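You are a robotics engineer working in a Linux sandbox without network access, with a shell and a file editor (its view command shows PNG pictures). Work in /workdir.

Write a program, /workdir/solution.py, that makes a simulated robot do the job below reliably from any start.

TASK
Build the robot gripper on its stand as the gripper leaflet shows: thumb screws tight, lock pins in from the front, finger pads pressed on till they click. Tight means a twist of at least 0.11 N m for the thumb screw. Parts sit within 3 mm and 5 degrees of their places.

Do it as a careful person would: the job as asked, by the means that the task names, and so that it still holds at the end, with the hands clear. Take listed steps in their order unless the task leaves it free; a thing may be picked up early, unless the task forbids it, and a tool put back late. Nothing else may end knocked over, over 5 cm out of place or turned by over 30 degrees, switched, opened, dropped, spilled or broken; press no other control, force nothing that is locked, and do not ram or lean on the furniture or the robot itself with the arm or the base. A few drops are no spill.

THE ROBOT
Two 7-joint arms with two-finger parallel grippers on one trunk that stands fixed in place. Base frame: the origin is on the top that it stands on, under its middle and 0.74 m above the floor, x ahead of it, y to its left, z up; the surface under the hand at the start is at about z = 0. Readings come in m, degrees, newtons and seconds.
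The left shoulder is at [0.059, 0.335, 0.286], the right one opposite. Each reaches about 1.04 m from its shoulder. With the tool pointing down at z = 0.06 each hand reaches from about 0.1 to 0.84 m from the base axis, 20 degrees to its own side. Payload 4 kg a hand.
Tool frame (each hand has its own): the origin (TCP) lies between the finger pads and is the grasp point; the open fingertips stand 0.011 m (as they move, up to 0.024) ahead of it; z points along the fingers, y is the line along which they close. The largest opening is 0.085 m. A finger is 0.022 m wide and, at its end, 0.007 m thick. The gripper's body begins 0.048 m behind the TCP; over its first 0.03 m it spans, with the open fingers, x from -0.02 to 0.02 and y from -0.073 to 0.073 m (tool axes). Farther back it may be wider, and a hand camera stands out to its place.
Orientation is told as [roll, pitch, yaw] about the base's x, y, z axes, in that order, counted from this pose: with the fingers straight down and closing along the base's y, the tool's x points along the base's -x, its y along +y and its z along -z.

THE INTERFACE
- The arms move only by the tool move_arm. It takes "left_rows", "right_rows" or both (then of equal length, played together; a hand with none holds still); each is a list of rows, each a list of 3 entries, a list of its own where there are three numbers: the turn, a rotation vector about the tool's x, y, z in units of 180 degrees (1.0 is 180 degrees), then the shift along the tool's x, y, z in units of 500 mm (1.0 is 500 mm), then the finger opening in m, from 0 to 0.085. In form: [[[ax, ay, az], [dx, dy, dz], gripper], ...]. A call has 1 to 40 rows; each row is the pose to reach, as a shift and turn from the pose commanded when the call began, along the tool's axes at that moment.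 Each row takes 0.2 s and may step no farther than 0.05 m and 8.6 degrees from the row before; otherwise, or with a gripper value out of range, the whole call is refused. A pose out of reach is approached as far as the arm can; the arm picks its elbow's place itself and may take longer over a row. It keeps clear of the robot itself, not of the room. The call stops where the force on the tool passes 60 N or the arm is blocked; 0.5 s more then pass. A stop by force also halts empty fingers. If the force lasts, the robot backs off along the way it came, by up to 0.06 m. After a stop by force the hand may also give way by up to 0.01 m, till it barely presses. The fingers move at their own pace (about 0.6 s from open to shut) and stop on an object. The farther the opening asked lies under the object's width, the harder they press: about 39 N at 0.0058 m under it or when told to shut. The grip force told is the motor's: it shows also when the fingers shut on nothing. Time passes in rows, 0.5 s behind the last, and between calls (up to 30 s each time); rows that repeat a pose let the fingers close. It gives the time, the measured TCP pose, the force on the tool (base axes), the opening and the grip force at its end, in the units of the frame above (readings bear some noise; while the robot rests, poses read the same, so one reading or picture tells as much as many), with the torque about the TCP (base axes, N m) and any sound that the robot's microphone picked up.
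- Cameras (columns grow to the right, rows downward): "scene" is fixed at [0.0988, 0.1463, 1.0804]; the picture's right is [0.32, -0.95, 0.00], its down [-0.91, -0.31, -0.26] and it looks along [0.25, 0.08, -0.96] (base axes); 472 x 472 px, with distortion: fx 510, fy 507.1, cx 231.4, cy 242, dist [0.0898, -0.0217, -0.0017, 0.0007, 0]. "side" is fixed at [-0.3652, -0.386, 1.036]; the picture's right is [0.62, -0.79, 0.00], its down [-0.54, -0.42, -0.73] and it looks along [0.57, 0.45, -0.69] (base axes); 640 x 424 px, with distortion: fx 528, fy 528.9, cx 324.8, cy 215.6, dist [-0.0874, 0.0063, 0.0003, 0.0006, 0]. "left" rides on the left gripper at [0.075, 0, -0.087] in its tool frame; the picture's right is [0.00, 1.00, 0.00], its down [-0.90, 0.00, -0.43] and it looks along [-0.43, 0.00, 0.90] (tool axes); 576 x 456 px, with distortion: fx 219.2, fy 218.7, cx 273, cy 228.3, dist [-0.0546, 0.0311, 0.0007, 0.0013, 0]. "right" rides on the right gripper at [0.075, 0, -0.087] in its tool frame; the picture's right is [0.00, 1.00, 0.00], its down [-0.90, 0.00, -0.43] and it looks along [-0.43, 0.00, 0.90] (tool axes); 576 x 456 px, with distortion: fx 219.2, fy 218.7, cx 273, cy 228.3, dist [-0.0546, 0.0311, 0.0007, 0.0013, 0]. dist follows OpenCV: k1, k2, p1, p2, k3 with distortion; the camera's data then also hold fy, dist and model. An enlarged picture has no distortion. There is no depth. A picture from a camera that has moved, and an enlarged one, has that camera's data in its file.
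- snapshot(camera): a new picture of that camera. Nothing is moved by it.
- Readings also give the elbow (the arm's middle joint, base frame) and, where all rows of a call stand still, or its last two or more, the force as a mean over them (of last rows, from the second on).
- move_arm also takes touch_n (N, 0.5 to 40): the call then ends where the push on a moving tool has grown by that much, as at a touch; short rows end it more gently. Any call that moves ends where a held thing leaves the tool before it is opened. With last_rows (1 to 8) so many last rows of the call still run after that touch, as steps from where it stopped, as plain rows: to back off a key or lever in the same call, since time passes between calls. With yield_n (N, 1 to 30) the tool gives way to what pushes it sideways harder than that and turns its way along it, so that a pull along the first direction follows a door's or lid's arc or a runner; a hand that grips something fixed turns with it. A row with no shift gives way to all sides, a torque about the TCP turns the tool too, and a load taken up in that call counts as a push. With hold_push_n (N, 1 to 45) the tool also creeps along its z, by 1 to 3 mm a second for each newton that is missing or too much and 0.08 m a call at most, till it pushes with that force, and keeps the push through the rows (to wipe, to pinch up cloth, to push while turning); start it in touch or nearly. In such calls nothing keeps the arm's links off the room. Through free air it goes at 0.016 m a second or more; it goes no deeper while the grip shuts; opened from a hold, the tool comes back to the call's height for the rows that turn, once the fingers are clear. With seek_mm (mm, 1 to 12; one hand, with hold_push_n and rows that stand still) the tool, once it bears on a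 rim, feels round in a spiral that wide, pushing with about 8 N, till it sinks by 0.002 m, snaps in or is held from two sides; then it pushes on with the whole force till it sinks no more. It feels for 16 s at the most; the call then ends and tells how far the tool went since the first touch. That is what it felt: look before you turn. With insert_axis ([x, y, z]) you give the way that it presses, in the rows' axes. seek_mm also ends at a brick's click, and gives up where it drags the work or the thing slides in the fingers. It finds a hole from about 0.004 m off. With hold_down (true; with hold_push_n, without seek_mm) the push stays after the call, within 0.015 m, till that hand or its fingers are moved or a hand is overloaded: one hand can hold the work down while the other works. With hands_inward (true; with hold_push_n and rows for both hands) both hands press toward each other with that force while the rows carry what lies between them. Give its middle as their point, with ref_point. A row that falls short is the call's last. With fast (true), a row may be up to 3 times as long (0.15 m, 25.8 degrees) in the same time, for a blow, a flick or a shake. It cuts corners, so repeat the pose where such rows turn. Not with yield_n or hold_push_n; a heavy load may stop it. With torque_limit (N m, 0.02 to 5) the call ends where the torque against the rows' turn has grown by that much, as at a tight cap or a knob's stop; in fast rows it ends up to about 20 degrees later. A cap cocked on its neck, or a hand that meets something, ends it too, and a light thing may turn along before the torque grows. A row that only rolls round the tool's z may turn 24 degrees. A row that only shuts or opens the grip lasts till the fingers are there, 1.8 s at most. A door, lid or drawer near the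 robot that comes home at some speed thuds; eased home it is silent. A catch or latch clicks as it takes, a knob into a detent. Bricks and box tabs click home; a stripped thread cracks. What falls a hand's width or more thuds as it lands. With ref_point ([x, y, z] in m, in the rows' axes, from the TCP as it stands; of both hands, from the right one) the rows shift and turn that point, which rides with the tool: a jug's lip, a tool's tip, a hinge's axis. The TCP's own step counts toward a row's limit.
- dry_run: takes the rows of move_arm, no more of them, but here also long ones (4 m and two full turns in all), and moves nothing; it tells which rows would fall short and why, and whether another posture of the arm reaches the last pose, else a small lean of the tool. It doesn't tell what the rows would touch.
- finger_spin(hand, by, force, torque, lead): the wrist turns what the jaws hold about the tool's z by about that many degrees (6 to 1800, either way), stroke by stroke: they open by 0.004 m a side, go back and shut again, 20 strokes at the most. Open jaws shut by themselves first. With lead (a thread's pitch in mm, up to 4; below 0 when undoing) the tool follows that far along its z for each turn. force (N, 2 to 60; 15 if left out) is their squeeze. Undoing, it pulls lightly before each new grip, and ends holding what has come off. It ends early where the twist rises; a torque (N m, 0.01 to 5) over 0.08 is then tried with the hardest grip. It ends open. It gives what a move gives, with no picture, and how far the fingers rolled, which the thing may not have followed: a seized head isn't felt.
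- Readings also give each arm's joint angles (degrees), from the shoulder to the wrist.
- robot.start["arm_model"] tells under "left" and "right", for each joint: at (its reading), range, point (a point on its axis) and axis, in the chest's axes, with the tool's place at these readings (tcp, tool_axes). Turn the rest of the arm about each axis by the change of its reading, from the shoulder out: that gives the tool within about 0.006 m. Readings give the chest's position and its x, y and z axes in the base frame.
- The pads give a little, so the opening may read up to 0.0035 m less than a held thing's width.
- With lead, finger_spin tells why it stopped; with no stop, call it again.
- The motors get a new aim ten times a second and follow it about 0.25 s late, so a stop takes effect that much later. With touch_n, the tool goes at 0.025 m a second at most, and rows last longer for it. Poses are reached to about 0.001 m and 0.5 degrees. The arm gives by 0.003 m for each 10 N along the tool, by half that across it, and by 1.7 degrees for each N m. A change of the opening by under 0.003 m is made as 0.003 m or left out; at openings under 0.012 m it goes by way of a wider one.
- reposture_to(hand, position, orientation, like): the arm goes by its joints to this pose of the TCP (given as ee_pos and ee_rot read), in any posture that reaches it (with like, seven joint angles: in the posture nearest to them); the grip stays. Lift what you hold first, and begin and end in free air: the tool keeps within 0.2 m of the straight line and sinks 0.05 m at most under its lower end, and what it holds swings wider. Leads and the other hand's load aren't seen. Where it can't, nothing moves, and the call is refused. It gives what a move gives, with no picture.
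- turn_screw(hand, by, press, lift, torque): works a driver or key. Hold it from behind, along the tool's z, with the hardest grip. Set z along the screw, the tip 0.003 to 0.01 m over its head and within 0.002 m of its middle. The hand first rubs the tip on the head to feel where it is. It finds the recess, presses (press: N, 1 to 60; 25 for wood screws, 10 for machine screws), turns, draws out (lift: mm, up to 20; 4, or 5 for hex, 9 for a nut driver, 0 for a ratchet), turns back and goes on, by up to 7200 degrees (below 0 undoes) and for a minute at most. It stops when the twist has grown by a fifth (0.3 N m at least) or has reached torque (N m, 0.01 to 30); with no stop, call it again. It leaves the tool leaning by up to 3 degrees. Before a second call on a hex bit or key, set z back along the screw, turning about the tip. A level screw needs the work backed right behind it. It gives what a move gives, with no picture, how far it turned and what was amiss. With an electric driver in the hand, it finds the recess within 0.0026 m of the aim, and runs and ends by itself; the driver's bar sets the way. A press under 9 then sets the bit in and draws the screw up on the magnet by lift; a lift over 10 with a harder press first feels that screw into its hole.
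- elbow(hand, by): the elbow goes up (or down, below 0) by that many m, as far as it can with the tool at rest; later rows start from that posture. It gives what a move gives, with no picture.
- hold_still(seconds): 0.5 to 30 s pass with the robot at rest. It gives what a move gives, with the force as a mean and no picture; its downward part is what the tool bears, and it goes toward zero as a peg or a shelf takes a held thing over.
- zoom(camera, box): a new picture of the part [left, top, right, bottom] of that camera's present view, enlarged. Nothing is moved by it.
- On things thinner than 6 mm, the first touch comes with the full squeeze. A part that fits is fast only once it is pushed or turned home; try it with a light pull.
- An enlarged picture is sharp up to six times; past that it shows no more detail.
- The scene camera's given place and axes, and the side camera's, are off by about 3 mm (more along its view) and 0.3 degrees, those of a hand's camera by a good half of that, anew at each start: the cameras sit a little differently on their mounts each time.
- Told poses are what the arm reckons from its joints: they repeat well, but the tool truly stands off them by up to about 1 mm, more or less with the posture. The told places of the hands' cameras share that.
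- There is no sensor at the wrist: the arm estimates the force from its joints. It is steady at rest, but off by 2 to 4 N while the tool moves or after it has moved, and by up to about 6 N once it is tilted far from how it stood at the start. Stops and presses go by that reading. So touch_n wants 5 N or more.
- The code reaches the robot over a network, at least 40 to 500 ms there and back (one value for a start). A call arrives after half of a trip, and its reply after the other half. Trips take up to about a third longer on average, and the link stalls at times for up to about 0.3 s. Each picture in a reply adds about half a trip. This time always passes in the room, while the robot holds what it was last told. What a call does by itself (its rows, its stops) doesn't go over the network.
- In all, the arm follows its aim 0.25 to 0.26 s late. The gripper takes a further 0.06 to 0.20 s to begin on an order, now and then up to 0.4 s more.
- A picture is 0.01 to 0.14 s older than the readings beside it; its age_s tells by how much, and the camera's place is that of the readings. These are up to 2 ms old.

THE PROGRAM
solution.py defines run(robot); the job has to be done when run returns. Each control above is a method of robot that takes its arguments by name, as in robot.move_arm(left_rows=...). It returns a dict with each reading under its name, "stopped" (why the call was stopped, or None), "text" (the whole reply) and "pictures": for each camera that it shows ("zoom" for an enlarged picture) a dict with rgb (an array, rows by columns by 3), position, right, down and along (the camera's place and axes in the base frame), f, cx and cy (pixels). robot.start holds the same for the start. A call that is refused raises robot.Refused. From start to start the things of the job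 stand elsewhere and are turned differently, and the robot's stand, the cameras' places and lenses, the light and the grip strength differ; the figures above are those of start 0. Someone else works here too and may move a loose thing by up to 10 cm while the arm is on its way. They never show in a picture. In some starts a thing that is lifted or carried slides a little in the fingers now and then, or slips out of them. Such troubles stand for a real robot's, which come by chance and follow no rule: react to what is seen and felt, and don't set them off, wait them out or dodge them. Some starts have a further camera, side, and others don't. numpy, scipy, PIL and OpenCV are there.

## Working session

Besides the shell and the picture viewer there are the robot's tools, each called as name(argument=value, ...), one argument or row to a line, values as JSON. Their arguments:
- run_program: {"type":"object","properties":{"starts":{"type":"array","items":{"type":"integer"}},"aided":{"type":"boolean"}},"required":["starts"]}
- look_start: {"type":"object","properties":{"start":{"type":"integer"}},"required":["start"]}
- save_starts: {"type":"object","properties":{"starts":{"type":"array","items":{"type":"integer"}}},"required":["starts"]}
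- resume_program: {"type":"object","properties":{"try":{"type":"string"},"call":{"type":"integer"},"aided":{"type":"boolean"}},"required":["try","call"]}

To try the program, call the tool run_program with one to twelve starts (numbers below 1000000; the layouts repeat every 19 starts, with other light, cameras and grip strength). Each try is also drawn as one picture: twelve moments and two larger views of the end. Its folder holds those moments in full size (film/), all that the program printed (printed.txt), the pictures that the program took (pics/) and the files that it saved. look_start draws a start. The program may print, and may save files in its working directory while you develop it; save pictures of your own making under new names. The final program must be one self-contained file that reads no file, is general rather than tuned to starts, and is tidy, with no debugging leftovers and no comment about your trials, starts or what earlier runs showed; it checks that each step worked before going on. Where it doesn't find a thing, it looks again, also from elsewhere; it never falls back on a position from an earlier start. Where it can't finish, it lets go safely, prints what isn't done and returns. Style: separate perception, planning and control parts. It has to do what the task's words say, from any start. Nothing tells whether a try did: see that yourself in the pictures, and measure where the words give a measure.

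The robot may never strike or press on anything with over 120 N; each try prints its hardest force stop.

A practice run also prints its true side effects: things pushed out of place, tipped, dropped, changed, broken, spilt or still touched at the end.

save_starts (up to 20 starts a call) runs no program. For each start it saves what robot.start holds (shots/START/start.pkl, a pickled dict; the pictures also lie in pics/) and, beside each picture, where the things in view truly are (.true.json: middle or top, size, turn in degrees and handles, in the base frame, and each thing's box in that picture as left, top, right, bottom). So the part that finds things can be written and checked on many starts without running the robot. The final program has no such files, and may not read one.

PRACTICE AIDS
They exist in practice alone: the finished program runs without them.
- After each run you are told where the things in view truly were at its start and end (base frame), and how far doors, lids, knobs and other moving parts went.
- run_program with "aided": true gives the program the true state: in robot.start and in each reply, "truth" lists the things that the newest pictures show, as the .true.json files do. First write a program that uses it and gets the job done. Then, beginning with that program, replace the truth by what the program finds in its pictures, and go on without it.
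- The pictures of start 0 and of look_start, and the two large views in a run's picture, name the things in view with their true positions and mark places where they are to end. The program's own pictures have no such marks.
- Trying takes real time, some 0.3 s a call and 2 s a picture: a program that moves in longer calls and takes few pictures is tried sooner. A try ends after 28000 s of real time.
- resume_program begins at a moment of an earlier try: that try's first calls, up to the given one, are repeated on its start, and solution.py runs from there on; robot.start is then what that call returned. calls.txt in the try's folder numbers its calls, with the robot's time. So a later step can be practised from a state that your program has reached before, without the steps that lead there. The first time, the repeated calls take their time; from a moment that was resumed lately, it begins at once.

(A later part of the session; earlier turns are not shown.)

```bash
cd /workdir; cat dev/m30_kin.py dev/m31_room.py dev/m32_motion.py
```

```text
from m22_scene import *
# ---8<---
# ============================================================================
# Planning
# ============================================================================


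def spin_matrices(axis, radians):
    """Rotations about one axis by many angles."""
    K = np.cross(np.eye(3), axis)
    s, c = np.sin(radians)[..., None, None], np.cos(radians)[..., None, None]
    return np.eye(3) + s * K + (1 - c) * (K @ K)


class Kinematics:
    """One arm's joints: where its links are, and which postures reach a pose."""

    SWIVELS = np.array([0, 15, -15, 30, -30, 45, -45, 60, -60])

    def __init__(self, model, chest):
        self.limits = np.array(model["range"], float)
        self.points = place(chest, model["point"])
        self.axes = np.array(model["axis"]) @ chest[:3, :3].T
        self.tool = chest @ pose(model["tcp"], np.array(model["tool_axes"]).T)
        joints, axes, tools = self.forward(-np.array([model["at"]], float))
        self.points, self.axes, self.tool = joints[0], axes[0], tools[0]
        self.signs = np.sign([a[2 - k % 2] for k, a in enumerate(self.axes)])
        self.shoulder = self.points[1]
        self.upper = self.points[3, 2] - self.points[1, 2]
        self.fore = self.points[5, 2] - self.points[3, 2]
        self.wrist = self.tool[2, 3] - self.points[5, 2]

    def forward(self, q):
        """Joint places, joint axes and tool poses for rows of joint angles."""
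        q = np.radians(np.atleast_2d(q))
        R, t = np.tile(np.eye(3), (len(q), 1, 1)), np.zeros((len(q), 3))
        joints, axes = [], []
        for point, axis, value in zip(self.points, self.axes, q.T):
            joints.append(R @ point + t)
            axes.append(R @ axis)
            R = R @ spin_matrices(unit(axis), value)
            t = joints[-1] - R @ point
        tools = np.tile(np.eye(4), (len(q), 1, 1))
        tools[:, :3, :3], tools[:, :3, 3] = R @ self.tool[:3, :3], R @ self.tool[:3, 3] + t
        return np.stack(joints, 1), np.stack(axes, 1), tools

    def elbow_up(self, T):
        """Closed-form postures (poses x swivels x 7) of the arm without its small offsets."""
        reach = T[:, :3, 3] - self.wrist * T[:, :3, 2] - self.shoulder
        length = np.linalg.norm(reach, axis=1)
        along = reach / length[:, None]
        up = unit(Z - along * along[:, 2:])
        side = np.cross(along, up)
        lift = np.clip((self.upper ** 2 + length ** 2 - self.fore ** 2) / (2 * self.upper * length), -1, 1)
        swivel = np.radians(self.SWIVELS)[None, :, None]
        out = np.cos(swivel) * up[:, None] + np.sin(swivel) * side[:, None]
        upper = lift[:, None, None] * along[:, None] + np.sqrt(1 - lift ** 2)[:, None, None] * out
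        fore = unit(reach[:, None] - self.upper * upper)
        back = np.where(np.sum(upper[..., :2] * along[:, None, :2], -1) < 0, -1, 1)
        a1 = np.arctan2(back * upper[..., 1], back * upper[..., 0])
        a2 = back * np.arccos(np.clip(upper[..., 2], -1, 1))
        R = spin_matrices(Z, a1) @ spin_matrices(Y, a2)
        v = np.einsum("nsji,nsj->nsi", R, fore)
        a3, a4 = np.arctan2(v[..., 1], v[..., 0]), np.arccos(np.clip(v[..., 2], -1, 1))
        R = R @ spin_matrices(Z, a3) @ spin_matrices(Y, a4)
        M = R.swapaxes(-1, -2) @ (T[:, :3, :3] @ self.tool[:3, :3].T)[:, None]
        a5, a6 = np.arctan2(M[..., 1, 2], M[..., 0, 2]), np.arccos(np.clip(M[..., 2, 2], -1, 1))
        a7 = np.arctan2(M[..., 2, 1], -M[..., 2, 0])
        return np.degrees(np.stack([a1, a2, a3, a4, a5, a6, a7], -1)) * self.signs

    def track(self, q, T, steps=3):
        """The postures nearest to q that reach the poses T, as the arm itself would take them.

        Also tells which of them do reach their pose.
        """
        q = np.array(q, float)
        for step in range(steps + 1):
            joints, axes, tools = self.forward(q)
            spin = T[:, :3, :3] @ tools[:, :3, :3].swapaxes(1, 2)
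            error = np.hstack([T[:, :3, 3] - tools[:, :3, 3], Rotation.from_matrix(spin).as_rotvec()])
            if step == steps:
                return q, (np.abs(error[:, :3]).max(1) < MM) & (np.abs(error[:, 3:]).max(1) < 0.005)
            J = np.concatenate([np.cross(axes, tools[:, None, :3, 3] - joints), axes], 2)
            gain = np.linalg.solve(J.swapaxes(1, 2) @ J + 1e-5 * np.eye(6), error[..., None])
            q += np.degrees(np.clip((J @ gain)[..., 0], -0.5, 0.5))

    def margin(self, q):
        """How many degrees a posture keeps from the joints' ends and from a straight elbow or wrist."""
        room = np.minimum(q - self.limits[:, 0], self.limits[:, 1] - q)
        room[..., 3] = np.minimum(4 * (self.limits[3, 1] - q[..., 3]) + 2, q[..., 3] - 22)
        room[..., 5] = np.minimum(room[..., 5], np.abs(q[..., 5]) * 1.5 - 8)
        return room.min(-1)

    def postures(self, T):
        """For each pose a posture per swivel of the elbow, and whether it reaches the pose."""
        T = np.asarray(T)
        q = self.elbow_up(T)
        shape = q.shape
        q, reached = self.track(q.reshape(-1, 7), np.repeat(T, shape[1], 0))
        return wrap(q).reshape(shape), reached.reshape(shape[:2])
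from m22_scene import *
from m30_kin import *
# ---8<---
class Trouble(Exception):
    """A step didn't work out; the job looks again and tries anew."""


class Lost(Trouble):
    """A part isn't where it was thought to be."""

    def __init__(self, part, how):
        super().__init__(f"the {part.kind.name} {how}")
        self.part = part


class Unfinished(Exception):
    """The job can't be finished."""


class Relief:
    """The top surface of things over a square of the bench, grown by each of some margins (mm)."""

    def __init__(self, things, middle, half, cell, margins):
        self.low, self.cell, self.size = np.asarray(middle[:2]) - half, cell, int(2 * half / cell) + 1
        self.margins = np.r_[-1, margins] * MM
        top = np.zeros((self.size, self.size), np.float32)
        for shape, T in things:
            for solid in shape.solids:
                self._draw(top, solid, T)
        reaches = np.round(self.margins[1:] / cell).astype(int)
        self.layers = np.stack([cv2.dilate(top, cv2.getStructuringElement(cv2.MORPH_ELLIPSE, (2 * n + 1,) * 2))
                                + np.float32(margin) for n, margin in zip(reaches, self.margins[1:])], -1)

    def _draw(self, top, solid, T):
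        corners = (place(T, solid.corners)[:, :2] - self.low) / self.cell
        first, last = np.clip([corners.min(0), corners.max(0) + 2], 0, self.size).astype(int)
        if (last > first).all():
            normals = solid.planes[:, :3] @ T[:3, :3].T
            offsets = solid.planes[:, 3] - normals @ T[:3, 3] - 0.4 * self.cell * np.hypot(*normals.T[:2])
            spots = np.moveaxis(np.mgrid[first[0]:last[0], first[1]:last[1]], 0, -1) * self.cell + self.low
            slopes = np.where(np.abs(normals[:, 2]) < 1e-6, 1e-6, normals[:, 2])
            heights = -(spots @ normals[:, :2].T + offsets) / slopes
            upper, lower = heights[..., slopes > 0].min(-1), heights[..., slopes < 0].max(-1)
            part = top[first[0]:last[0], first[1]:last[1]]
            part[:] = np.maximum(part, np.where(upper > lower, upper, 0))

    def gap(self, points):
        """The widest margin that each point keeps (below zero: it is inside a thing)."""
        cells = np.clip((points[..., :2] - self.low) / self.cell + 0.5, 0, self.size - 1).astype(int)
        return self.margins[(points[..., 2:] > self.layers[cells[..., 0], cells[..., 1]]).sum(-1)]


def surface_points(solids, spacing):
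    """Points on the edges and faces of solids, about a spacing (mm) apart."""
    points = np.vstack([np.vstack([s.ridges(spacing * MM)[:, :3], s.skin(spacing * MM)[0]]) for s in solids])
    return points[np.unique(np.round(points / (spacing * MM)), axis=0, return_index=True)[1]]


@functools.lru_cache(maxsize=64)
def hand_points(millimetres, coarse=False):
    """Points on a hand with that opening, and the margin that each has to keep."""
    opening = millimetres * MM
    links = linkage_solids(opening)
    groups = [(pad_solids(opening) + links[:2], 3, 0), (links[2:], 7, 2), (palm_solids(), 16, 7)]
    clouds = [surface_points(solids, 25 if coarse else spacing) for solids, spacing, _ in groups]
    return np.vstack(clouds), np.repeat([margin * MM for *_, margin in groups], [len(c) for c in clouds])


def carried(poses, points):
    """The points as each of many poses places them."""
    return points @ poses[:, :3, :3].swapaxes(1, 2) + poses[:, None, :3, 3]


def robot_stand(shoulders):
    """The robot's own fixed parts: the columns under the shoulders and the camera mast between them."""
    pole = np.vstack([lathe((50, 100), sides=8), lathe((50, 650), at=(-170, 0), sides=8)])
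    return Shape([Solid(rod(100, (0, z + 45), (x, y)), "white") for x, y, z in np.array(shoulders) / MM]
                 + [Solid(rod(100, (0, 30)), "dark"), Solid(block((-110, 72), 62, (0, 117)), "dark"),
                    Solid(pole, "dark")])


def surroundings():
    """The bounds of the workplace about the stand: walls behind and to the left, other work to the right."""
    return Shape([Solid(block((400, 1500), 3000, (0, 2000)), "white"),
                  Solid(block(3000, (600, 1500), (0, 2000)), "white"),
                  Solid(block(3000, (-1500, -560), (0, 200)), "white")])


SURROUNDINGS = surroundings()
LEAFLET_ZONE = Shape([Solid(block((130, 400), 760, (0, 270)), "white")])
from m31_room import *
# ---8<---
CRUISE = 0.22
NOMINAL_MOUNT = pose((0.075, 0, -0.0874), turn(Z, 90) @ turn(X, -25.5))
NO_LOAD = np.zeros((0, 3))


class Motions:
    """Plans how the arms get about in a room; while one works, the other waits high up."""

    WAITING = np.array([0.0, -20, 0, 60, 0, 75, 0])
    LINK, ENOUGH = 0.05, 0.01

    def __init__(self, start):
        chest = pose(start["chest position"], np.array(start["chest axes"]).T)
        self.arms = {hand: Kinematics(start["arm_model"][hand], chest) for hand in HANDS}
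        self.stand = robot_stand([arm.shoulder for arm in self.arms.values()])
        self.waiting = {hand: self.links(other_hand(hand), self.WAITING)[0] for hand in HANDS}
        self.furnish(Scene(self.stand))

    def furnish(self, scene, without=()):
        """Takes in what stands in the room; until the leaflet is found, the arms keep off where it may be."""
        things = scene.things(without)
        if scene.housing is not None:
            about = pose(scene.housing[:3, 3] * [1, 1, 0])
            things += [(SURROUNDINGS, about)] + [(LEAFLET_ZONE, about)] * (scene.leaflet is None)
        self.relief = Relief(things, (0.35, 0.1), 1.15, 5 * MM, (0, 10, 20, 30, 45, 60, 70, 85))

    def links(self, hand, postures):
        """Points along the middle of an arm, from above its shoulder to its fingers."""
        joints, _, tools = self.arms[hand].forward(postures)
        knots = np.concatenate([joints[:, [1, 3, 5]], tools[:, None, :3, 3]], 1)
        stops = np.r_[0.5:1:0.125, 1:2:0.125, 2:3.01:0.125]
        return np.einsum("sk,nkc->nsc", np.maximum(0, 1 - np.abs(stops[:, None] - np.arange(4))), knots)

    def arm_gap(self, hand, postures):
        """How clear each posture keeps the arm of the room, of the other arm and of the space behind."""
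        links = self.links(hand, postures)
        other = np.linalg.norm(links[:, :, None] - self.waiting[hand], axis=-1).min((1, 2)) - 0.15
        return np.min([self.relief.gap(links[:, :-4]).min(1) - self.LINK, other, links[..., 0].min(1) + 0.22], 0)

    def hand_gap(self, tools, opening, load=NO_LOAD):
        points = np.vstack([hand_points(round(opening / MM), True)[0], load])
        return self.relief.gap(carried(tools, points)).min(1)

    def strain(self, hand, tools):
        """A quick guess at the cost of the arm's posture for each pose of the tool."""
        arm = self.arms[hand]
        margin = arm.margin(wrap(arm.elbow_up(tools)))
        return np.where(margin < 4, np.inf, self._posture_cost(margin)).min(1, initial=np.inf)

    @staticmethod
    def _posture_cost(margin):
        return np.abs(Kinematics.SWIVELS) / 60 + np.maximum(0, 20 - margin) / 8

    def route(self, hand, poses):
        """The best posture in which to begin a run through poses, and its cost (None: there is none)."""
        arm = self.arms[hand]
        first, reached = (values[0] for values in arm.postures(poses[:1]))
        q, margin, gap = first, arm.margin(first), self.arm_gap(hand, first)
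        for T in poses[1:]:
            if not (reached & (margin > 4)).any():
                return None
            q, fine = arm.track(q, np.tile(T, (len(q), 1, 1)), 4)
            reached, margin = reached & fine, np.minimum(margin, arm.margin(q))
            gap = np.minimum(gap, self.arm_gap(hand, q))
        cost = self._posture_cost(margin) + np.maximum(0, 0.03 - gap) / 0.02
        cost[~reached | (margin < 4) | (gap < self.ENOUGH - 1e-6)] = np.inf
        best = np.argmin(cost)
        return (first[best], cost[best]) if cost[best] < np.inf else None

    def _raised(self, hand, q, height):
        arm = self.arms[hand]
        for _ in range(3):
            lifted, reached = arm.track([q], shifted(arm.forward(q)[2][0], Z * height / 3)[None], 4)
            q = lifted[0] if reached[0] and arm.margin(lifted)[0] > 0 else q
        return q

    @staticmethod
    def sweep(a, b):
        return np.linspace(a, b, 2 + int(np.abs(b - a).max() / 4))

    def _stages(self, hand, a, b):
        """The way between two postures, cut into stretches in which the tool goes nearly straight."""
        path = self.arms[hand].forward(self.sweep(a, b))[2][:, :3, 3]
        straight = np.linspace(path[0], path[-1], len(path))
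        if np.linalg.norm(path - straight, axis=1).max() < 0.14 and path[:, 2].min() > straight[:, 2].min() - 0.03:
            return [b]
        return self._stages(hand, a, (a + b) / 2) + self._stages(hand, (a + b) / 2, b)

    def transit(self, hand, start, end, opening, load=NO_LOAD):
        """Postures that lead from one posture to another, clear of everything."""
        def gap(postures):
            tools = self.arms[hand].forward(postures)[2]
            return np.minimum(self.arm_gap(hand, postures), self.hand_gap(tools, opening, load) - 0.01).min()

        def ways():
            yield []
            for height in (0.12, 0.3):
                up, down = self._raised(hand, start, height), self._raised(hand, end, height)
                yield from ([self._raised(hand, (start + end) / 2, height)], [up], [down], [up, down])
            middle = np.r_[self.WAITING[:6], (start[6] + end[6]) / 2]
            yield from ([middle], [up, middle, down])

        needed = min(0.02, gap(np.array([start, end]))) - 1e-6
        tried = []
        for stops in ways():
            legs = list(itertools.pairwise([start, *stops, end]))
            tried.append((gap(np.vstack([self.sweep(a, b) for a, b in legs])), legs))
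            if tried[-1][0] >= needed:
                break
        width, legs = max(tried, key=lambda way: way[0])
        if width < min(needed, 0):
            raise Trouble("no clear way for the arm")
        return [q for a, b in legs for q in self._stages(hand, a, b)]

    def reach(self, postures, tools):
        """The hand, pose and posture that suit best for coming down to any one of some poses."""
        routes = [(hand, T, self.route(hand, [cruising(T), T])) for hand in postures for T in tools]
        rated = [(route[1] + np.abs(route[0] - postures[hand]).max() / 60, hand, T, route[0])
                 for hand, T, route in routes if route]
        if not rated:
            raise Trouble("no arm reaches there")
        return min(rated, key=lambda option: option[0])[1:]

    def viewpoint(self, postures, point, sight, distance):
        """A hand, pose and posture from which its camera sees a point along a line of sight.

        postures holds the present posture of each hand that may do it.
        """
        sight, options = unit(sight), []
        level = Rotation.align_vectors([sight], [TOOL_DOWN @ turn(Y, -8) @ Z])[0].as_matrix() @ TOOL_DOWN
        for roll in range(0, 360, 30):
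            R = turn(sight, roll) @ level
            T = pose(point - distance * sight - R @ NOMINAL_MOUNT[:3, 3], R)
            if self.hand_gap(T[None], 0.085)[0] >= 0.03:
                options += [(hand, T, self.route(hand, [T])) for hand in postures]
        rated = [(route[1] + np.abs(route[0] - postures[hand]).max() / 60 + angle(T[:3, 2], -Z) / 20,
                  hand, T, route[0]) for hand, T, route in options if route]
        return min(rated, key=lambda option: option[0])[1:] if rated else None

    def station(self, hands, spot, yaw):
        """A hand, pose and posture from which its camera overlooks the bench about a spot."""
        for height, flip, hand in itertools.product((0.45, 0.39), (0, 180), hands):
            R = turn(Z, yaw + flip) @ TOOL_DOWN
            T = pose(np.r_[spot, height] + 0.055 * R[:, 0] - R @ NOMINAL_MOUNT[:3, 3], R)
            route = self.route(hand, [T]) if self.hand_gap(T[None], 0.085)[0] >= 0.02 else None
            if route:
                return hand, T, route[0]
        return None


def cruising(T):
    return shifted(T, Z * max(0.0, CRUISE - T[2, 3]))


def other_hand(hand):
    return HANDS[1 - HANDS.index(hand)]
```

```bash
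cd /workdir; cat dev/m33_grasp.py
```

```text
from m32_motion import *
# ---8<---
class Grips:
    """All the ways to hold a kind of part: the tool's poses in the part's frame, widths and costs."""

    SHORTS = np.array([-5, -3, -1.5, 1, 3.5, 6, 9, 13]) * MM
    ASIDES = np.array([0, 3, -3, 6, -6, 10, -10, 15, -15]) * MM

    def __init__(self, rows):
        self.tools, self.widths, self.costs = (np.array(column) for column in zip(*rows))

    @classmethod
    @functools.cache
    def of(cls, kind):
        return cls([row for pinch in kind.pinches for row in cls._round(kind, *pinch)])

    @classmethod
    def _round(cls, kind, box, axis, cost):
        corners = block(*box) * MM
        low, high, closing = corners.min(0), corners.max(0), np.eye(3)[axis]
        middle, width = (low + high) / 2, (high - low)[axis]
        face = (np.random.default_rng(0).random((600, 3)) - 0.5) * (high - low) * (1 - closing)
        for lean in (7, *(range(0, 181, 15) if kind.turns % 2 == 0 else (-7, *range(0, 360, 15)))):
            forward = turn(closing, lean) @ (X if axis == 2 else -Z)
            R = np.c_[np.cross(closing, forward), closing, forward]
            across, ahead, skin = face @ R[:, 0], face @ forward, (kind.shape.skin[:, :3] - middle) @ R
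            for tip, aside in itertools.product(ahead.max() - cls.SHORTS, cls.ASIDES):
                touched = (np.abs(across - aside) < 10.5 * MM) & (ahead < tip - 0.5 * MM) & (ahead > tip - 28 * MM)
                if touched.mean() < 0.15:
                    continue
                span, bite = np.hypot(np.ptp(across[touched]), np.ptp(ahead[touched])), tip - ahead[touched].mean()
                off_centre = np.hypot(across[touched].mean() - aside, min(0, bite - 6 * MM))
                offset = np.array([aside, 0, tip - fingertip(width)])
                if span > 6 * MM and bite > 2.5 * MM and cls._has_room(skin - offset, width):
                    total = (cost + 0.25 * max(0.0, 13 - span / MM) + 0.15 * off_centre / MM
                             + 0.8 * (1 - touched.mean()) + 0.2 * max(0.0, 12 - (tip - ahead.min()) / MM))
                    yield from ((pose(middle + R @ offset, R @ turn(Z, flip)), width, total) for flip in (0, 180))

    @staticmethod
    def _has_room(skin, width):
        """Whether all of the part that lies behind the fingertips fits between the pads, links and palm."""
        tip = fingertip(width)
        within = skin[(skin[:, 2] < tip) & (np.abs(skin[:, 0]) < np.where(skin[:, 2] < tip - 0.036, 0.022, 0.012))]
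        room = np.interp(within[:, 2], [-0.0775, tip - 0.0445, tip - 0.036], [0.004, width / 2 - MM, width / 2 + 0.6 * MM])
        return np.all((np.abs(within[:, 1]) < room) & (within[:, 2] > -0.046))

    def alike(self, n):
        """Which grips are turned as a given one is."""
        return np.abs(self.tools[:, :3, :3] - self.tools[n, :3, :3]).max((1, 2)) < 1e-6


class Visit:
    """A hand's call at a part's place: it comes empty and leaves with the part, or the other way round.

    way holds the offsets by which the part leaves that place.
    """

    BACK = 0.06

    def __init__(self, hand, part_pose, grip, width, opening, way):
        self.hand, self.part_pose, self.grip, self.width = hand, part_pose, grip, width
        self.opening, self.way, self.posture = opening, way, None

    @property
    def tool(self):
        return self.part_pose @ self.grip

    def empty_path(self):
        back = self.tool @ pose((0, 0, -self.BACK))
        return [back, cruising(back)]

    def loaded_path(self):
        out = [shifted(self.tool, offset) for offset in self.way]
        return [*out, cruising(out[-1])]

    def path(self, taking):
        poses = [*self.empty_path()[::-1], self.tool, *self.loaded_path()]
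        return poses if taking else poses[::-1]


class Site:
    """What it costs to take or leave a part at a pose: by hand, grip and likeness of the pose.

    The costs are low guesses at first, and made true for those grips that come into question.
    """

    STEEPEST = 62
    MARGINS = (0, 1, 2, 3, 5, 8, 12)

    def __init__(self, kind, T, relief, way, spare, motions=None, seat=None, grips=None):
        self.grips, self.relief, self.motions, self.seat = grips or Grips.of(kind), relief, motions, seat
        self.poses, self.way, self.spare = T @ kind.likenesses, np.array(way), spare
        upward = np.einsum("lj,gjk->glk", self.poses[:, 2, :3], self.grips.tools[:, :3, :3])
        tilt, sight = (np.degrees(np.arccos(np.clip(upward @ v, -1, 1))) for v in (-Z, unit(NOMINAL_MOUNT[:3, 3])))
        cost = np.where(tilt < self.STEEPEST, (tilt / 36) ** 2 + tilt / 45 + np.maximum(0, sight - 55) / 15, np.inf)
        self.cost, self.checked = np.array([cost, cost]), np.isinf(cost).all(1)

    def shun(self, tool):
        """Raises the cost of the grips that are close to a pose of the tool."""
        self.cost += 3 * (np.abs(self.poses @ self.grips.tools[:, None] - tool)[..., :3, :].max((2, 3)) < 0.2)

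    def check(self, chosen):
        """Adds what crowding and the arm's posture cost to some grips; false if they all had it."""
        new = np.setdiff1d(chosen, np.flatnonzero(self.checked))
        self.checked[new] = True
        for width in np.unique(self.grips.widths[new]):
            same = new[self.grips.widths[new] == width]
            rows, likenesses = np.nonzero(np.isfinite(self.cost[:, same]).any(0))
            tools = self.poses[likenesses] @ self.grips.tools[same[rows]]
            self.cost[:, same[rows], likenesses] += self._crowding(tools, width)
            if self.motions:
                self.cost[:, same[rows], likenesses] += [self.motions.strain(hand, tools) for hand in HANDS]
        return len(new) > 0

    def _crowding(self, tools, width):
        wide, gap = width + self.spare, np.full(len(tools), 0.005)
        checks = ([(wide, True, 0, 0), (wide, False, 0, 0), (width, False, 0, 0)]
                  + [(wide, False, back, 0) for back in (0.012, 0.03, Visit.BACK)]
                  + [(width, False, 0, offset * share) for offset in self.way for share in (0.5, 1)])
        for opening, coarse, back, offset in checks:
            points, margins = hand_points(round(opening / MM), coarse)
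            for batch in np.array_split(np.flatnonzero(gap >= 0), len(tools) // 50 + 1):
                gaps = self.relief.gap(carried(tools[batch], points - back * Z) + offset) - margins
                gap[batch] = np.minimum(gap[batch], gaps.min(1, initial=1) + 1e-6)
        return np.where(gap < 0, np.inf, np.interp(gap / MM, (0, 1, 2, 3, 5), (5, 1.8, 0.8, 0.3, 0)))

    def visit(self, h, n, taking):
        """The cheapest visit with a hand and grip, if the arm can follow it; if not, it is struck off."""
        likeness, width = np.argmin(self.cost[h, n]), self.grips.widths[n]
        visit = Visit(HANDS[h], self.poses[likeness], self.grips.tools[n], width, width + self.spare, self.way)
        route = self.motions.route(visit.hand, visit.path(taking)) if np.isfinite(self.cost[h, n, likeness]) else None
        if route is None:
            self.cost[h, self.grips.alike(n), likeness] = np.inf
            return None
        visit.posture = route[0]
        return visit

    def best_visit(self, hands, taking):
        """The cheapest visit of all with one of some hands (None: there is none)."""
        allowed = np.where(np.isin(HANDS, hands), 0, np.inf)[:, None]
        while True:
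            leg = Leg(self, self, self.grips.costs + self.cost.min(2) + allowed)
            if np.isinf(leg.cost):
                return None
            visit = None if leg.check() else self.visit(leg.h, leg.n, taking)
            if visit:
                return visit


class Leg:
    """A part's move in one grip from one site to the next, with the cheapest hand and grip for it."""

    def __init__(self, start, end, costs):
        self.start, self.end, self.costs = start, end, costs
        self.h, self.n = np.unravel_index(np.argmin(costs), costs.shape)
        self.cost = costs[self.h, self.n]

    def check(self):
        """Has the cheapest grips checked at both sites; false if the very cheapest already was."""
        chosen = np.argsort(self.costs.min(0))[:6 + 100 // len(self.start.poses)]
        unchecked = [site for site in (self.start, self.end) if not site.checked[self.n]]
        return any([site.check(chosen) for site in unchecked])


class Transfers:
    """Plans how a part gets to its seat: straight there, or by way of the bench to be gripped anew."""

    TAKING, LEAVING, DETOUR, HAND_CHANGE = 0.011, 0.005, 8.0, 0.4

    def __init__(self, motions, scene):
        self.motions, self.scene = motions, scene

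    def _relief(self, point, part):
        return Relief(self.scene.near(point, 0.25, [part]), point, 0.22, MM, Site.MARGINS)

    def way_out(self, part, seat):
        """How a part gets free: along its axis out of a holder or its seat, else upward, else sideways first."""
        kind, others = part.kind, self.scene.near(part.middle, part.kind.shape.radius + 0.05, [part])
        for holder in (*self.scene.holders(kind), seat):
            if holder.holds(part):
                return [holder.pose[:3, 2] * (kind.travel + 0.006)]
        skin = place(part.pose, kind.shape.skin[:, :3])

        def touches(way):
            steps = np.vstack([np.linspace(a, b, 13)[1:] for a, b in itertools.pairwise([0 * Z, *way, way[-1] + 0.06 * Z])])
            points = skin + steps[:, None]
            return sum(shape.filled(place(inverse(T), points), -0.7 * MM).sum() for shape, T in others)

        upward = [0.02 * Z]
        if not touches(upward):
            return upward
        sideways = [[0.003 * Z, 0.003 * Z + turn(Z, yaw) @ X * length]
                    for length in (0.012, 0.03) for yaw in range(0, 360, 30)]
        return min([upward, *sideways], key=touches)

    def free_spots(self, count, hand):
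        """Bare places on the bench for a hand, roomy ones near the stand first."""
        middle, half = self.scene.area
        spots = np.mgrid[-1:1:40j, -1:1:56j].reshape(2, -1).T * (half - 0.07) + middle
        room = np.max([r * (self.motions.relief.gap(np.c_[spots, np.full(len(spots), r + MM)]) >= r - 1e-6)
                       for r in (0.045, 0.06, 0.07, 0.085)], 0)
        near_arm = np.linalg.norm(spots - self.motions.arms[hand].shoulder[:2], axis=1)
        cost = np.linalg.norm(spots - middle, axis=1) - 8 * room + 3 * np.abs(np.clip(near_arm, 0.36, 0.55) - near_arm)
        cost[room == 0] = np.inf
        for _ in range(count):
            best = np.argmin(cost)
            if np.isfinite(cost[best]):
                yield np.r_[spots[best], 0]
            cost[np.linalg.norm(spots - spots[best], axis=1) < 0.1] = np.inf

    @staticmethod
    @functools.cache
    def _bare_bench(kind):
        """A site on an empty bench for each steady way to lie."""
        bare, sites = Relief([], (0, 0), 0.01, MM, Site.MARGINS), []
        for up, tips in kind.rests:
            if tips > (6 if kind.turns > 12 else 10):
                sites.append(Site(kind, kind.lying(up), bare, [0.02 * Z], Transfers.TAKING))
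                sites[-1].cost += 30 / tips
        return sites

    def _cheapest_legs(self, start, stops, end):
        """The cheapest chain of legs from one site to another by way of any of the stops."""
        costs = {site: site.cost.min(2) for site in (start, *stops, end)}
        legs = {(a, b): Leg(a, b, start.grips.costs + costs[a] + costs[b])
                for a in (start, *stops) for b in (*stops, end) if a is not b}
        chains = {a: [legs[a, end]] for a in (start, *stops)}
        for _ in range(3):
            chains = {a: min([chain, *[[legs[a, b], *chains[b]] for b in stops if b is not a]],
                             key=lambda chain: sum(leg.cost + self.DETOUR for leg in chain))
                      for a, chain in chains.items()}
        return chains[start]

    def _set_down(self, part, leg, onward):
        """A visit that ends a leg on the bench such that the next leg can begin there."""
        for spot in self.free_spots(6, HANDS[leg.h]):
            relief, options = self._relief(spot, part), []
            for yaw in range(0, 360, 30):
                T = pose(spot, turn(Z, yaw)) @ leg.end.poses[0]
                site = Site(part.kind, T, relief, [0.02 * Z], self.TAKING, self.motions)
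                site.check([leg.n, onward.n])
                options += [(site.cost[leg.h, leg.n].min() + site.cost[h, onward.n].min()
                             + self.HAND_CHANGE * (h != leg.h), site, h)
                            for h in ([onward.h] if onward.end.seat else [0, 1])]
            for cost, site, h in sorted(options, key=lambda option: option[0])[:4]:
                leaving = site.visit(leg.h, leg.n, False) if np.isfinite(cost) else None
                if leaving and site.visit(h, onward.n, True):
                    return leaving
        return None

    def seat_site(self, part, seat, grips=None):
        kind, goal = part.kind, seat.pose
        return Site(kind, goal @ pose((0, 0, kind.falls)), self._relief(goal[:3, 3], part),
                    [goal[:3, 2] * (kind.travel + 0.006)], self.LEAVING if seat.push else self.TAKING,
                    self.motions, seat, grips)

    def set_aside(self, part, hand, grip):
        """A visit that leaves a part on the bench in the grip that it is in, lying steadily if it can."""
        kind = part.kind
        upright = np.linalg.solve(grip.tools[0, :3, :3].T, -Z)
        stances = [(up, 0) for up, _ in kind.rests] + [(upright, height) for height in (0, 0.005, 0.012)]
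        for (up, height), spot in itertools.product(stances, self.free_spots(3, hand)):
            relief = self._relief(spot, part)
            for yaw in (0, 180, 90, -90):
                visit = Site(kind, kind.lying(up, yaw, spot + height * Z), relief, [0.02 * Z], self.TAKING,
                             self.motions, grips=grip).best_visit([hand], False)
                if visit:
                    return visit
        raise Trouble(f"no place found to lay the {kind.name} down")

    def nudge(self, part, offset):
        """A visit that grips a fitted part to slide it by an offset (None: there is no room)."""
        self.motions.furnish(self.scene)
        return Site(part.kind, part.pose, self._relief(part.middle, part), [offset], 0.008,
                    self.motions).best_visit(HANDS, True)

    def _stops(self, part):
        """Where a part can be left to be gripped anew: in an empty holder, or on the bench."""
        empty = [holder for holder in self.scene.holders(part.kind) if all(
            np.linalg.norm(other.middle - holder.pose[:3, 3]) > 0.5 * other.kind.shape.radius + 0.02
            for other in self.scene.parts)]
        return [self.seat_site(part, holder) for holder in empty] + self._bare_bench(part.kind)

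    def plan(self, part, seat, hand_in_use, shunned=()):
        """The next leg of a part's way to its seat: a visit to take it and one to leave it.

        Also gives the seat or holder that it is left in (None: on the bench).
        shunned are poses of the tool at which something went wrong before.
        """
        kind, grips = part.kind, Grips.of(part.kind)
        self.motions.furnish(self.scene)
        start = Site(kind, part.pose, self._relief(part.middle, part), self.way_out(part, seat),
                     self.TAKING, self.motions)
        start.cost[HANDS.index(other_hand(hand_in_use))] += self.HAND_CHANGE
        end, stops = self.seat_site(part, seat), self._stops(part)
        for site, tool in itertools.product((start, end), shunned):
            site.shun(tool)
        for _ in range(600):
            legs = self._cheapest_legs(start, stops, end)
            first = legs[0]
            if any(np.isinf(leg.cost) for leg in legs):
                break
            if any([leg.check() for leg in legs]):
                continue
            visits = [site.visit(leg.h, leg.n, site is leg.start)
                      for leg in legs for site in (leg.start, leg.end) if site.motions]
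            if not all(visits):
                continue
            leaving = visits[1] if first.end.seat else self._set_down(part, first, legs[1])
            if leaving:
                return visits[0], leaving, first.end.seat
            start.cost[first.h, grips.alike(first.n)] = np.inf
        raise Lost(part, "can't be gripped as it seems to lie")
```

```bash
cd /workdir; cat dev/m40_arm.py dev/m41_hands.py
```

```text
from m33_grasp import *
# ---8<---
# ============================================================================
# Control
# ============================================================================


class Arm:
    """One arm with its gripper and camera, driven by the robot's calls."""

    WIDEST, WHOLE = 0.085, (60, 0, 516, 361)

    def __init__(self, robot, hand):
        self.robot, self.hand, self.reading = robot, hand, robot.start
        self.opening, self.mount, self.aim, self.snaps = self.WIDEST, NOMINAL_MOUNT, self.pose, 0
        first = robot.start["pictures"][hand]
        self.size, self.f = np.array(first["rgb"].shape[1::-1]), first["f"]
        self.centre = np.array([first["cx"], first["cy"]])

    def _read(self, name):
        return np.array(self.reading[f"{self.hand}_{name}"], float)

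    @property
    def pose(self):
        spin = Rotation.from_euler("xyz", self._read("ee_rot"), degrees=True).as_matrix()
        return pose(self._read("ee_pos"), spin @ TOOL_DOWN)

    @property
    def posture(self):
        return self._read("joint angles")

    @property
    def width(self):
        return float(self._read("width"))

    @property
    def force(self):
        return self._read("force")

    def _note(self, reading, aim=None):
        """Keeps a reply and the pose that the next call's rows will count from; true if it got to its aim."""
        self.reading = reading
        self.snaps += "snap" in reading["text"] or "click" in reading["text"]
        followed = aim is not None and not reading["stopped"] and "out of reach" not in reading["text"]
        distance, degrees = apart(self.pose, aim if followed else self.pose)
        arrived = followed and distance < 3 * MM and degrees < 2
        self.aim = aim if arrived or (followed and np.linalg.norm(self.force) > 5) else self.pose
        return arrived

    def _play(self, poses, **options):
        """One call whose rows are these poses."""
        rows = [[(rotvec(T[:3, :3]) / np.pi).round(7).tolist(), (T[:3, 3] / 0.5).round(7).tolist(), self.opening]
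                for T in inverse(self.aim) @ np.array(poses)]
        try:
            reading = self.robot.move_arm(**{f"{self.hand}_rows": rows}, **options)
        except self.robot.Refused as refusal:
            raise Trouble(f"a move was refused ({refusal})") from refusal
        return self._note(reading, None if "hold_push_n" in options else poses[-1])

    def try_move(self, *poses, step=0.04, **options):
        """Goes through poses in straight lines; false if it was stopped or fell short."""
        rows = []
        for a, b in itertools.pairwise([self.aim, *poses]):
            distance, degrees = apart(a, b)
            count = int(max(distance / step, degrees / 7)) + 1
            rows += [between(a, b, (n + 1) / count) for n in range(count)]
        return all(self._play(rows[first:first + 40], **options) for first in range(0, len(rows), 40))

    def move(self, *poses, **options):
        if not self.try_move(*poses, **options):
            raise Trouble(f"the {self.hand} hand didn't get where it should ({self.reading['stopped']})")

    def rise(self):
        """Goes straight up to the height for travel, or as high as the arm gets."""
        if not self.try_move(cruising(self.aim)) and self.reading["stopped"]:
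            raise Trouble(f"the {self.hand} hand was stopped on its way up ({self.reading['stopped']})")

    def set_opening(self, opening):
        self.opening = float(np.clip(opening, 0, self.WIDEST))
        self._play([self.aim])

    def press(self, direction, force):
        """Pushes along a direction by short stretches till something snaps or the force is reached; then eases off."""
        snaps, start = self.snaps, self.aim
        for n in range(1, 16):
            self.try_move(shifted(start, n * 0.003 * direction), step=0.0008)
            note("press", (self.pose[:3, 3] - start[:3, 3]) @ direction, -self.force @ direction, self.snaps)
            if self.snaps > snaps or -self.force @ direction > force or self.reading["stopped"]:
                break
        lag = (self.aim[:3, 3] - self.pose[:3, 3]) @ direction
        self.try_move(shifted(self.aim, -lag * direction), step=0.002)

    def seek(self, direction, force):
        """Pushes along a direction and feels round for the way in.

        A closing touch makes the measured pose the commanded one again.
        """
        self._play([self.aim] * 5, hold_push_n=force, seek_mm=2, insert_axis=(direction @ self.aim[:3, :3]).tolist())
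        if not self.reading["stopped"]:
            self.try_move(shifted(self.aim, 0.006 * direction), step=0.001, touch_n=3)

    def reposture(self, T, posture):
        """Goes to a pose by the joints; false if the robot knows no way there."""
        angles = Rotation.from_matrix(T[:3, :3] @ TOOL_DOWN).as_euler("xyz", degrees=True)
        try:
            reading = self.robot.reposture_to(hand=self.hand, position=T[:3, 3].tolist(),
                                              orientation=angles.tolist(), like=posture.tolist())
        except self.robot.Refused:
            return False
        if not self._note(reading, T):
            raise Trouble(f"the {self.hand} arm was stopped on its way ({reading['stopped']})")
        return True

    def spin(self, degrees, **options):
        self._note(self.robot.finger_spin(hand=self.hand, by=degrees, **options))
        return self.reading["text"]

    def picture(self, box):
        return self.robot.zoom(camera=self.hand, box=[int(round(n)) for n in box])["pictures"]["zoom"]

    def view(self, box, held=()):
        """An enlarged part of the camera's picture; held are (shape, pose in the tool's frame) pairs."""
        gap = max(0.0, self.width - 1.5 * MM * (self.opening < self.width - 2 * MM))
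        blockers = [(shape, self.pose @ T) for shape, T in [(hand_shape(gap), pose()), *held]]
        return View(self.picture(box), self.pose @ self.mount, blockers)

    def box_round(self, points, margin=0.0):
        """The part of the camera's picture that shows points with a margin, in the picture's proportions."""
        seen = place(inverse(self.pose @ self.mount), points)
        depth = np.maximum(seen[:, 2:], 0.03)
        pixels, extra = self.centre + self.f * seen[:, :2] / depth, self.f * margin / depth
        low, high = (pixels - extra).min(0), (pixels + extra).max(0)
        half = self.size / 2 * np.clip(((high - low) / self.size).max(), 1 / 6, 1)
        middle = np.clip((low + high) / 2, half, self.size - half)
        return np.r_[middle - half, middle + half]

    def view_of(self, shape, T, margin=0.004, held=()):
        return self.view(self.box_round(place(T, shape.corners), margin), held)

    def has_in_sight(self, point):
        """Whether the camera sees a point past the hand itself."""
        x, y, z = place(inverse(self.pose @ self.mount), point)
        return abs(x) < z and -0.85 * z < y < 0.1 * z

    def calibrate(self):
        """Finds from the open pads how the camera sits on the tool."""
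        pads = np.vstack([solid.corners for solid in pad_solids(self.width)])
        for margin in (0.004, 0.008, 0.012):
            picture = self.picture(self.box_round(place(self.pose, pads), margin))
            axes = np.array([picture["right"], picture["down"], picture["along"]]).T
            told = pose(NOMINAL_MOUNT[:3, 3], Rotation.from_matrix(self.pose[:3, :3].T @ axes).as_matrix())
            found = camera_mount(picture, told, self.width)
            self.mount = told if found is None else found
            if found is not None:
                return
from m40_arm import *
# ---8<---
SEAT_FRAME = Shape([Solid(block(60, 60, (-10, 30)), "steel")])
ASSEMBLY_FRAME = Shape([Solid(np.vstack([block(148, (-48, 27), (-33, 25)), block(56, 20, (70, 78))]), "steel")])


class Workshop:
    """Both arms at the bench: getting about, and looking for things."""

    SURVEY = [(0.135, 0.38), (-0.115, 0.38), (-0.115, 0.14), (0.135, 0.14),
              (0.135, -0.1), (-0.115, -0.1), (-0.115, -0.34), (0.135, -0.34)]
    TILES = [(117 + 152 * i, 10 + 120 * j, 277 + 152 * i, 136 + 120 * j) for i in (0, 1) for j in (0, 1)]

    def __init__(self, robot):
        self.arms = {hand: Arm(robot, hand) for hand in HANDS}
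        self.motions = Motions(robot.start)
        self.scene = Scene(self.motions.stand)
        self.in_use = HANDS[0]

    @property
    def postures(self):
        return {hand: arm.posture for hand, arm in self.arms.items()}

    def travel(self, arm, posture, T=None, load=NO_LOAD):
        """Takes an arm to a posture; a stretch that the robot won't go by its joints is gone in rows."""
        joints = self.motions.arms[arm.hand]
        stages = [arm.posture, *self.motions.transit(arm.hand, arm.posture, posture, arm.width, load)]
        for start, end in itertools.pairwise(stages):
            *way, last = joints.forward(Motions.sweep(start, end))[2][1:]
            last = T if T is not None and end is stages[-1] else last
            if not arm.reposture(last, end):
                arm.move(*way, last)
                arm.reposture(last, end)

    def park(self, arm):
        waiting = np.r_[Motions.WAITING[:6], np.clip(arm.posture[6], -150, 150)]
        if np.abs(waiting - arm.posture).max() > 8:
            self.travel(arm, waiting)

    def lift_hands(self):
        """Opens each hand that is down at the work a little, and draws it back and up."""
        for arm in self.arms.values():
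            if arm.pose[2, 3] < CRUISE - 0.01:
                arm.set_opening(max(arm.opening, arm.width + 0.005 * (arm.opening < arm.width - 0.002)))
                back = arm.aim @ pose((0, 0, -Visit.BACK))
                arm.try_move(back, cruising(back), step=0.02)

    def bring(self, hand, T, posture, load=NO_LOAD):
        """Takes a hand to a pose, once the other is out of the way."""
        self.park(self.arms[other_hand(hand)])
        self.travel(self.arms[hand], posture, T, load)
        self.in_use = hand
        return self.arms[hand]

    def find_stand(self):
        """Looks for the housing from where the hands are, then from higher up and to both sides."""
        for arm in self.arms.values():
            arm.calibrate()
        for yaw in (0, 25, -50):
            overheads = []
            for arm in self.arms.values():
                if yaw:
                    arm.move(pose(arm.pose[:3, 3] + 0.04 * Z, turn(Z, yaw) @ arm.pose[:3, :3]))
                overheads.append(Overhead([arm.view((x, 20, x + 300, 257)) for x in (0, 276)], 2 * MM))
            self.scene.find_housing(overheads)
            if self.scene.housing is not None:
                return
        raise Trouble("the housing on its stand isn't found")

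    def survey(self, yaw=0):
        """Pictures of the whole workplace from above, in groups that share an eye."""
        self.motions.furnish(self.scene)
        groups = []
        for offset in self.SURVEY:
            station = self.motions.station(HANDS if offset[1] > 0 else HANDS[::-1],
                                           self.scene.housing[:2, 3] + offset, yaw)
            if station:
                arm = self.bring(*station)
                arm.set_opening(Arm.WIDEST)
                groups.append([arm.view(tile) for tile in self.TILES])
        return groups

    def look_round(self, point, radius, count=2):
        """Overheads of a place from several sides."""
        self.motions.furnish(self.scene)
        toward = heading(point - [0.05, 0, 0])
        rim = point + radius * np.array([X, Y, -X, -Y])
        sights = [turn(Z, toward + yaw) @ [np.sin(lean), 0, -np.cos(lean)]
                  for lean in (0.35, 0.15) for yaw in (50, -70, 170, -10, 110, -130)]
        overheads = []
        for sight in sights:
            found = self.motions.viewpoint(self.postures, point, sight, max(0.26, 2.4 * radius))
            if found:
                arm = self.bring(*found)
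                arm.set_opening(Arm.WIDEST)
                overheads.append(Overhead([arm.view(arm.box_round(rim, 0.01))], MM))
            if len(overheads) == count:
                break
        return overheads

    def look_at_assembly(self):
        """Two pictures of the housing from its front, with the jaws measured in them."""
        self.motions.furnish(self.scene)
        point, views = place(self.scene.housing, (0, -0.01, 0.012)), []
        for sides in ((35, 55, 15, 80, 110), (-35, -55, -15, -80, -110)):
            sights = (self.scene.housing[:3, :3] @ turn(Z, yaw) @ turn(X, lean) @ -Z for lean in (35, 22) for yaw in sides)
            found = next(filter(None, (self.motions.viewpoint(self.postures, point, sight, 0.25) for sight in sights)), None)
            if found:
                arm = self.bring(*found)
                arm.set_opening(Arm.WIDEST)
                views.append(self.scene.anchored(arm.view_of(ASSEMBLY_FRAME, self.scene.housing)))
        if not views:
            raise Trouble("no hand can look at the housing")
        self.scene.measure_jaws(views)
        return views

    def find_near(self, kind, point, radius):
        """Looks closely for missing parts of a kind about a point; gives the doubtful finds."""
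        overheads = self.look_round(np.r_[point[:2], 0.02], radius + kind.shape.radius)
        area = point[:2], np.full(2, radius)
        return self.scene.find_loose(kind, overheads, area, 3 if radius < 0.05 else 2) if overheads else []

    def find_on_housing(self, kind):
        """Looks for missing parts of a kind in their seats and lying on the housing; gives the doubtful finds."""
        self.scene.find_in_seats(kind, self.look_at_assembly())
        point = self.scene.housing[:3, 3]
        overheads = self.look_round(point, 0.08 + kind.shape.radius) if self.scene.missing(kind) else []
        area = point[:2], np.array([0.045, 0.08])
        return self.scene.find_loose(kind, overheads, area, 3, True) if overheads else []

    def follow_up(self, kind, leads):
        """Looks closely at the best leads; gives the finds that remain doubtful."""
        doubtful = []
        for lead in leads[:3]:
            if self.scene.missing(kind) and lead.score > 0.22:
                doubtful += self.find_near(kind, place(lead.pose, kind.shape.middle), 0.025)
        return doubtful

    def take_stock(self, yaw=0, earlier=None):
        """Surveys the bench and looks for all that is still missing; earlier holds doubtful finds by kind."""
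        groups = self.survey(yaw)
        self.scene.find_fixtures([Overhead(views, 3 * MM) for views in groups])
        overheads = [Overhead(views, MM) for views in groups]
        self.scene.find_in_holders(overheads)
        leads = {kind: self.scene.find_loose(kind, overheads, self.scene.area)
                 for kind in (COVER, PAD, SENSOR, PIN, PINION, CAMERA, FINGER, RACK, SCREW)}
        for kind in leads:
            self.scene.accept(kind, self.follow_up(kind, leads[kind]) + (earlier or {}).get(kind, []), 0.48)

    def find_again(self, part):
        """Forgets where a part was and looks for it: about that place, at the housing, then on the whole bench."""
        kind, point, doubtful = part.kind, part.middle, []
        self.scene.forget(part)
        places = [lambda: self.follow_up(kind, self.find_near(kind, point, 0.12)), lambda: self.find_on_housing(kind)]
        for look in places[::-1] if np.linalg.norm((point - self.scene.housing[:3, 3])[:2]) < 0.07 else places:
            doubtful += look() if self.scene.missing(kind) else []
        if self.scene.missing(kind):
            self.take_stock(180, {kind: doubtful})
```

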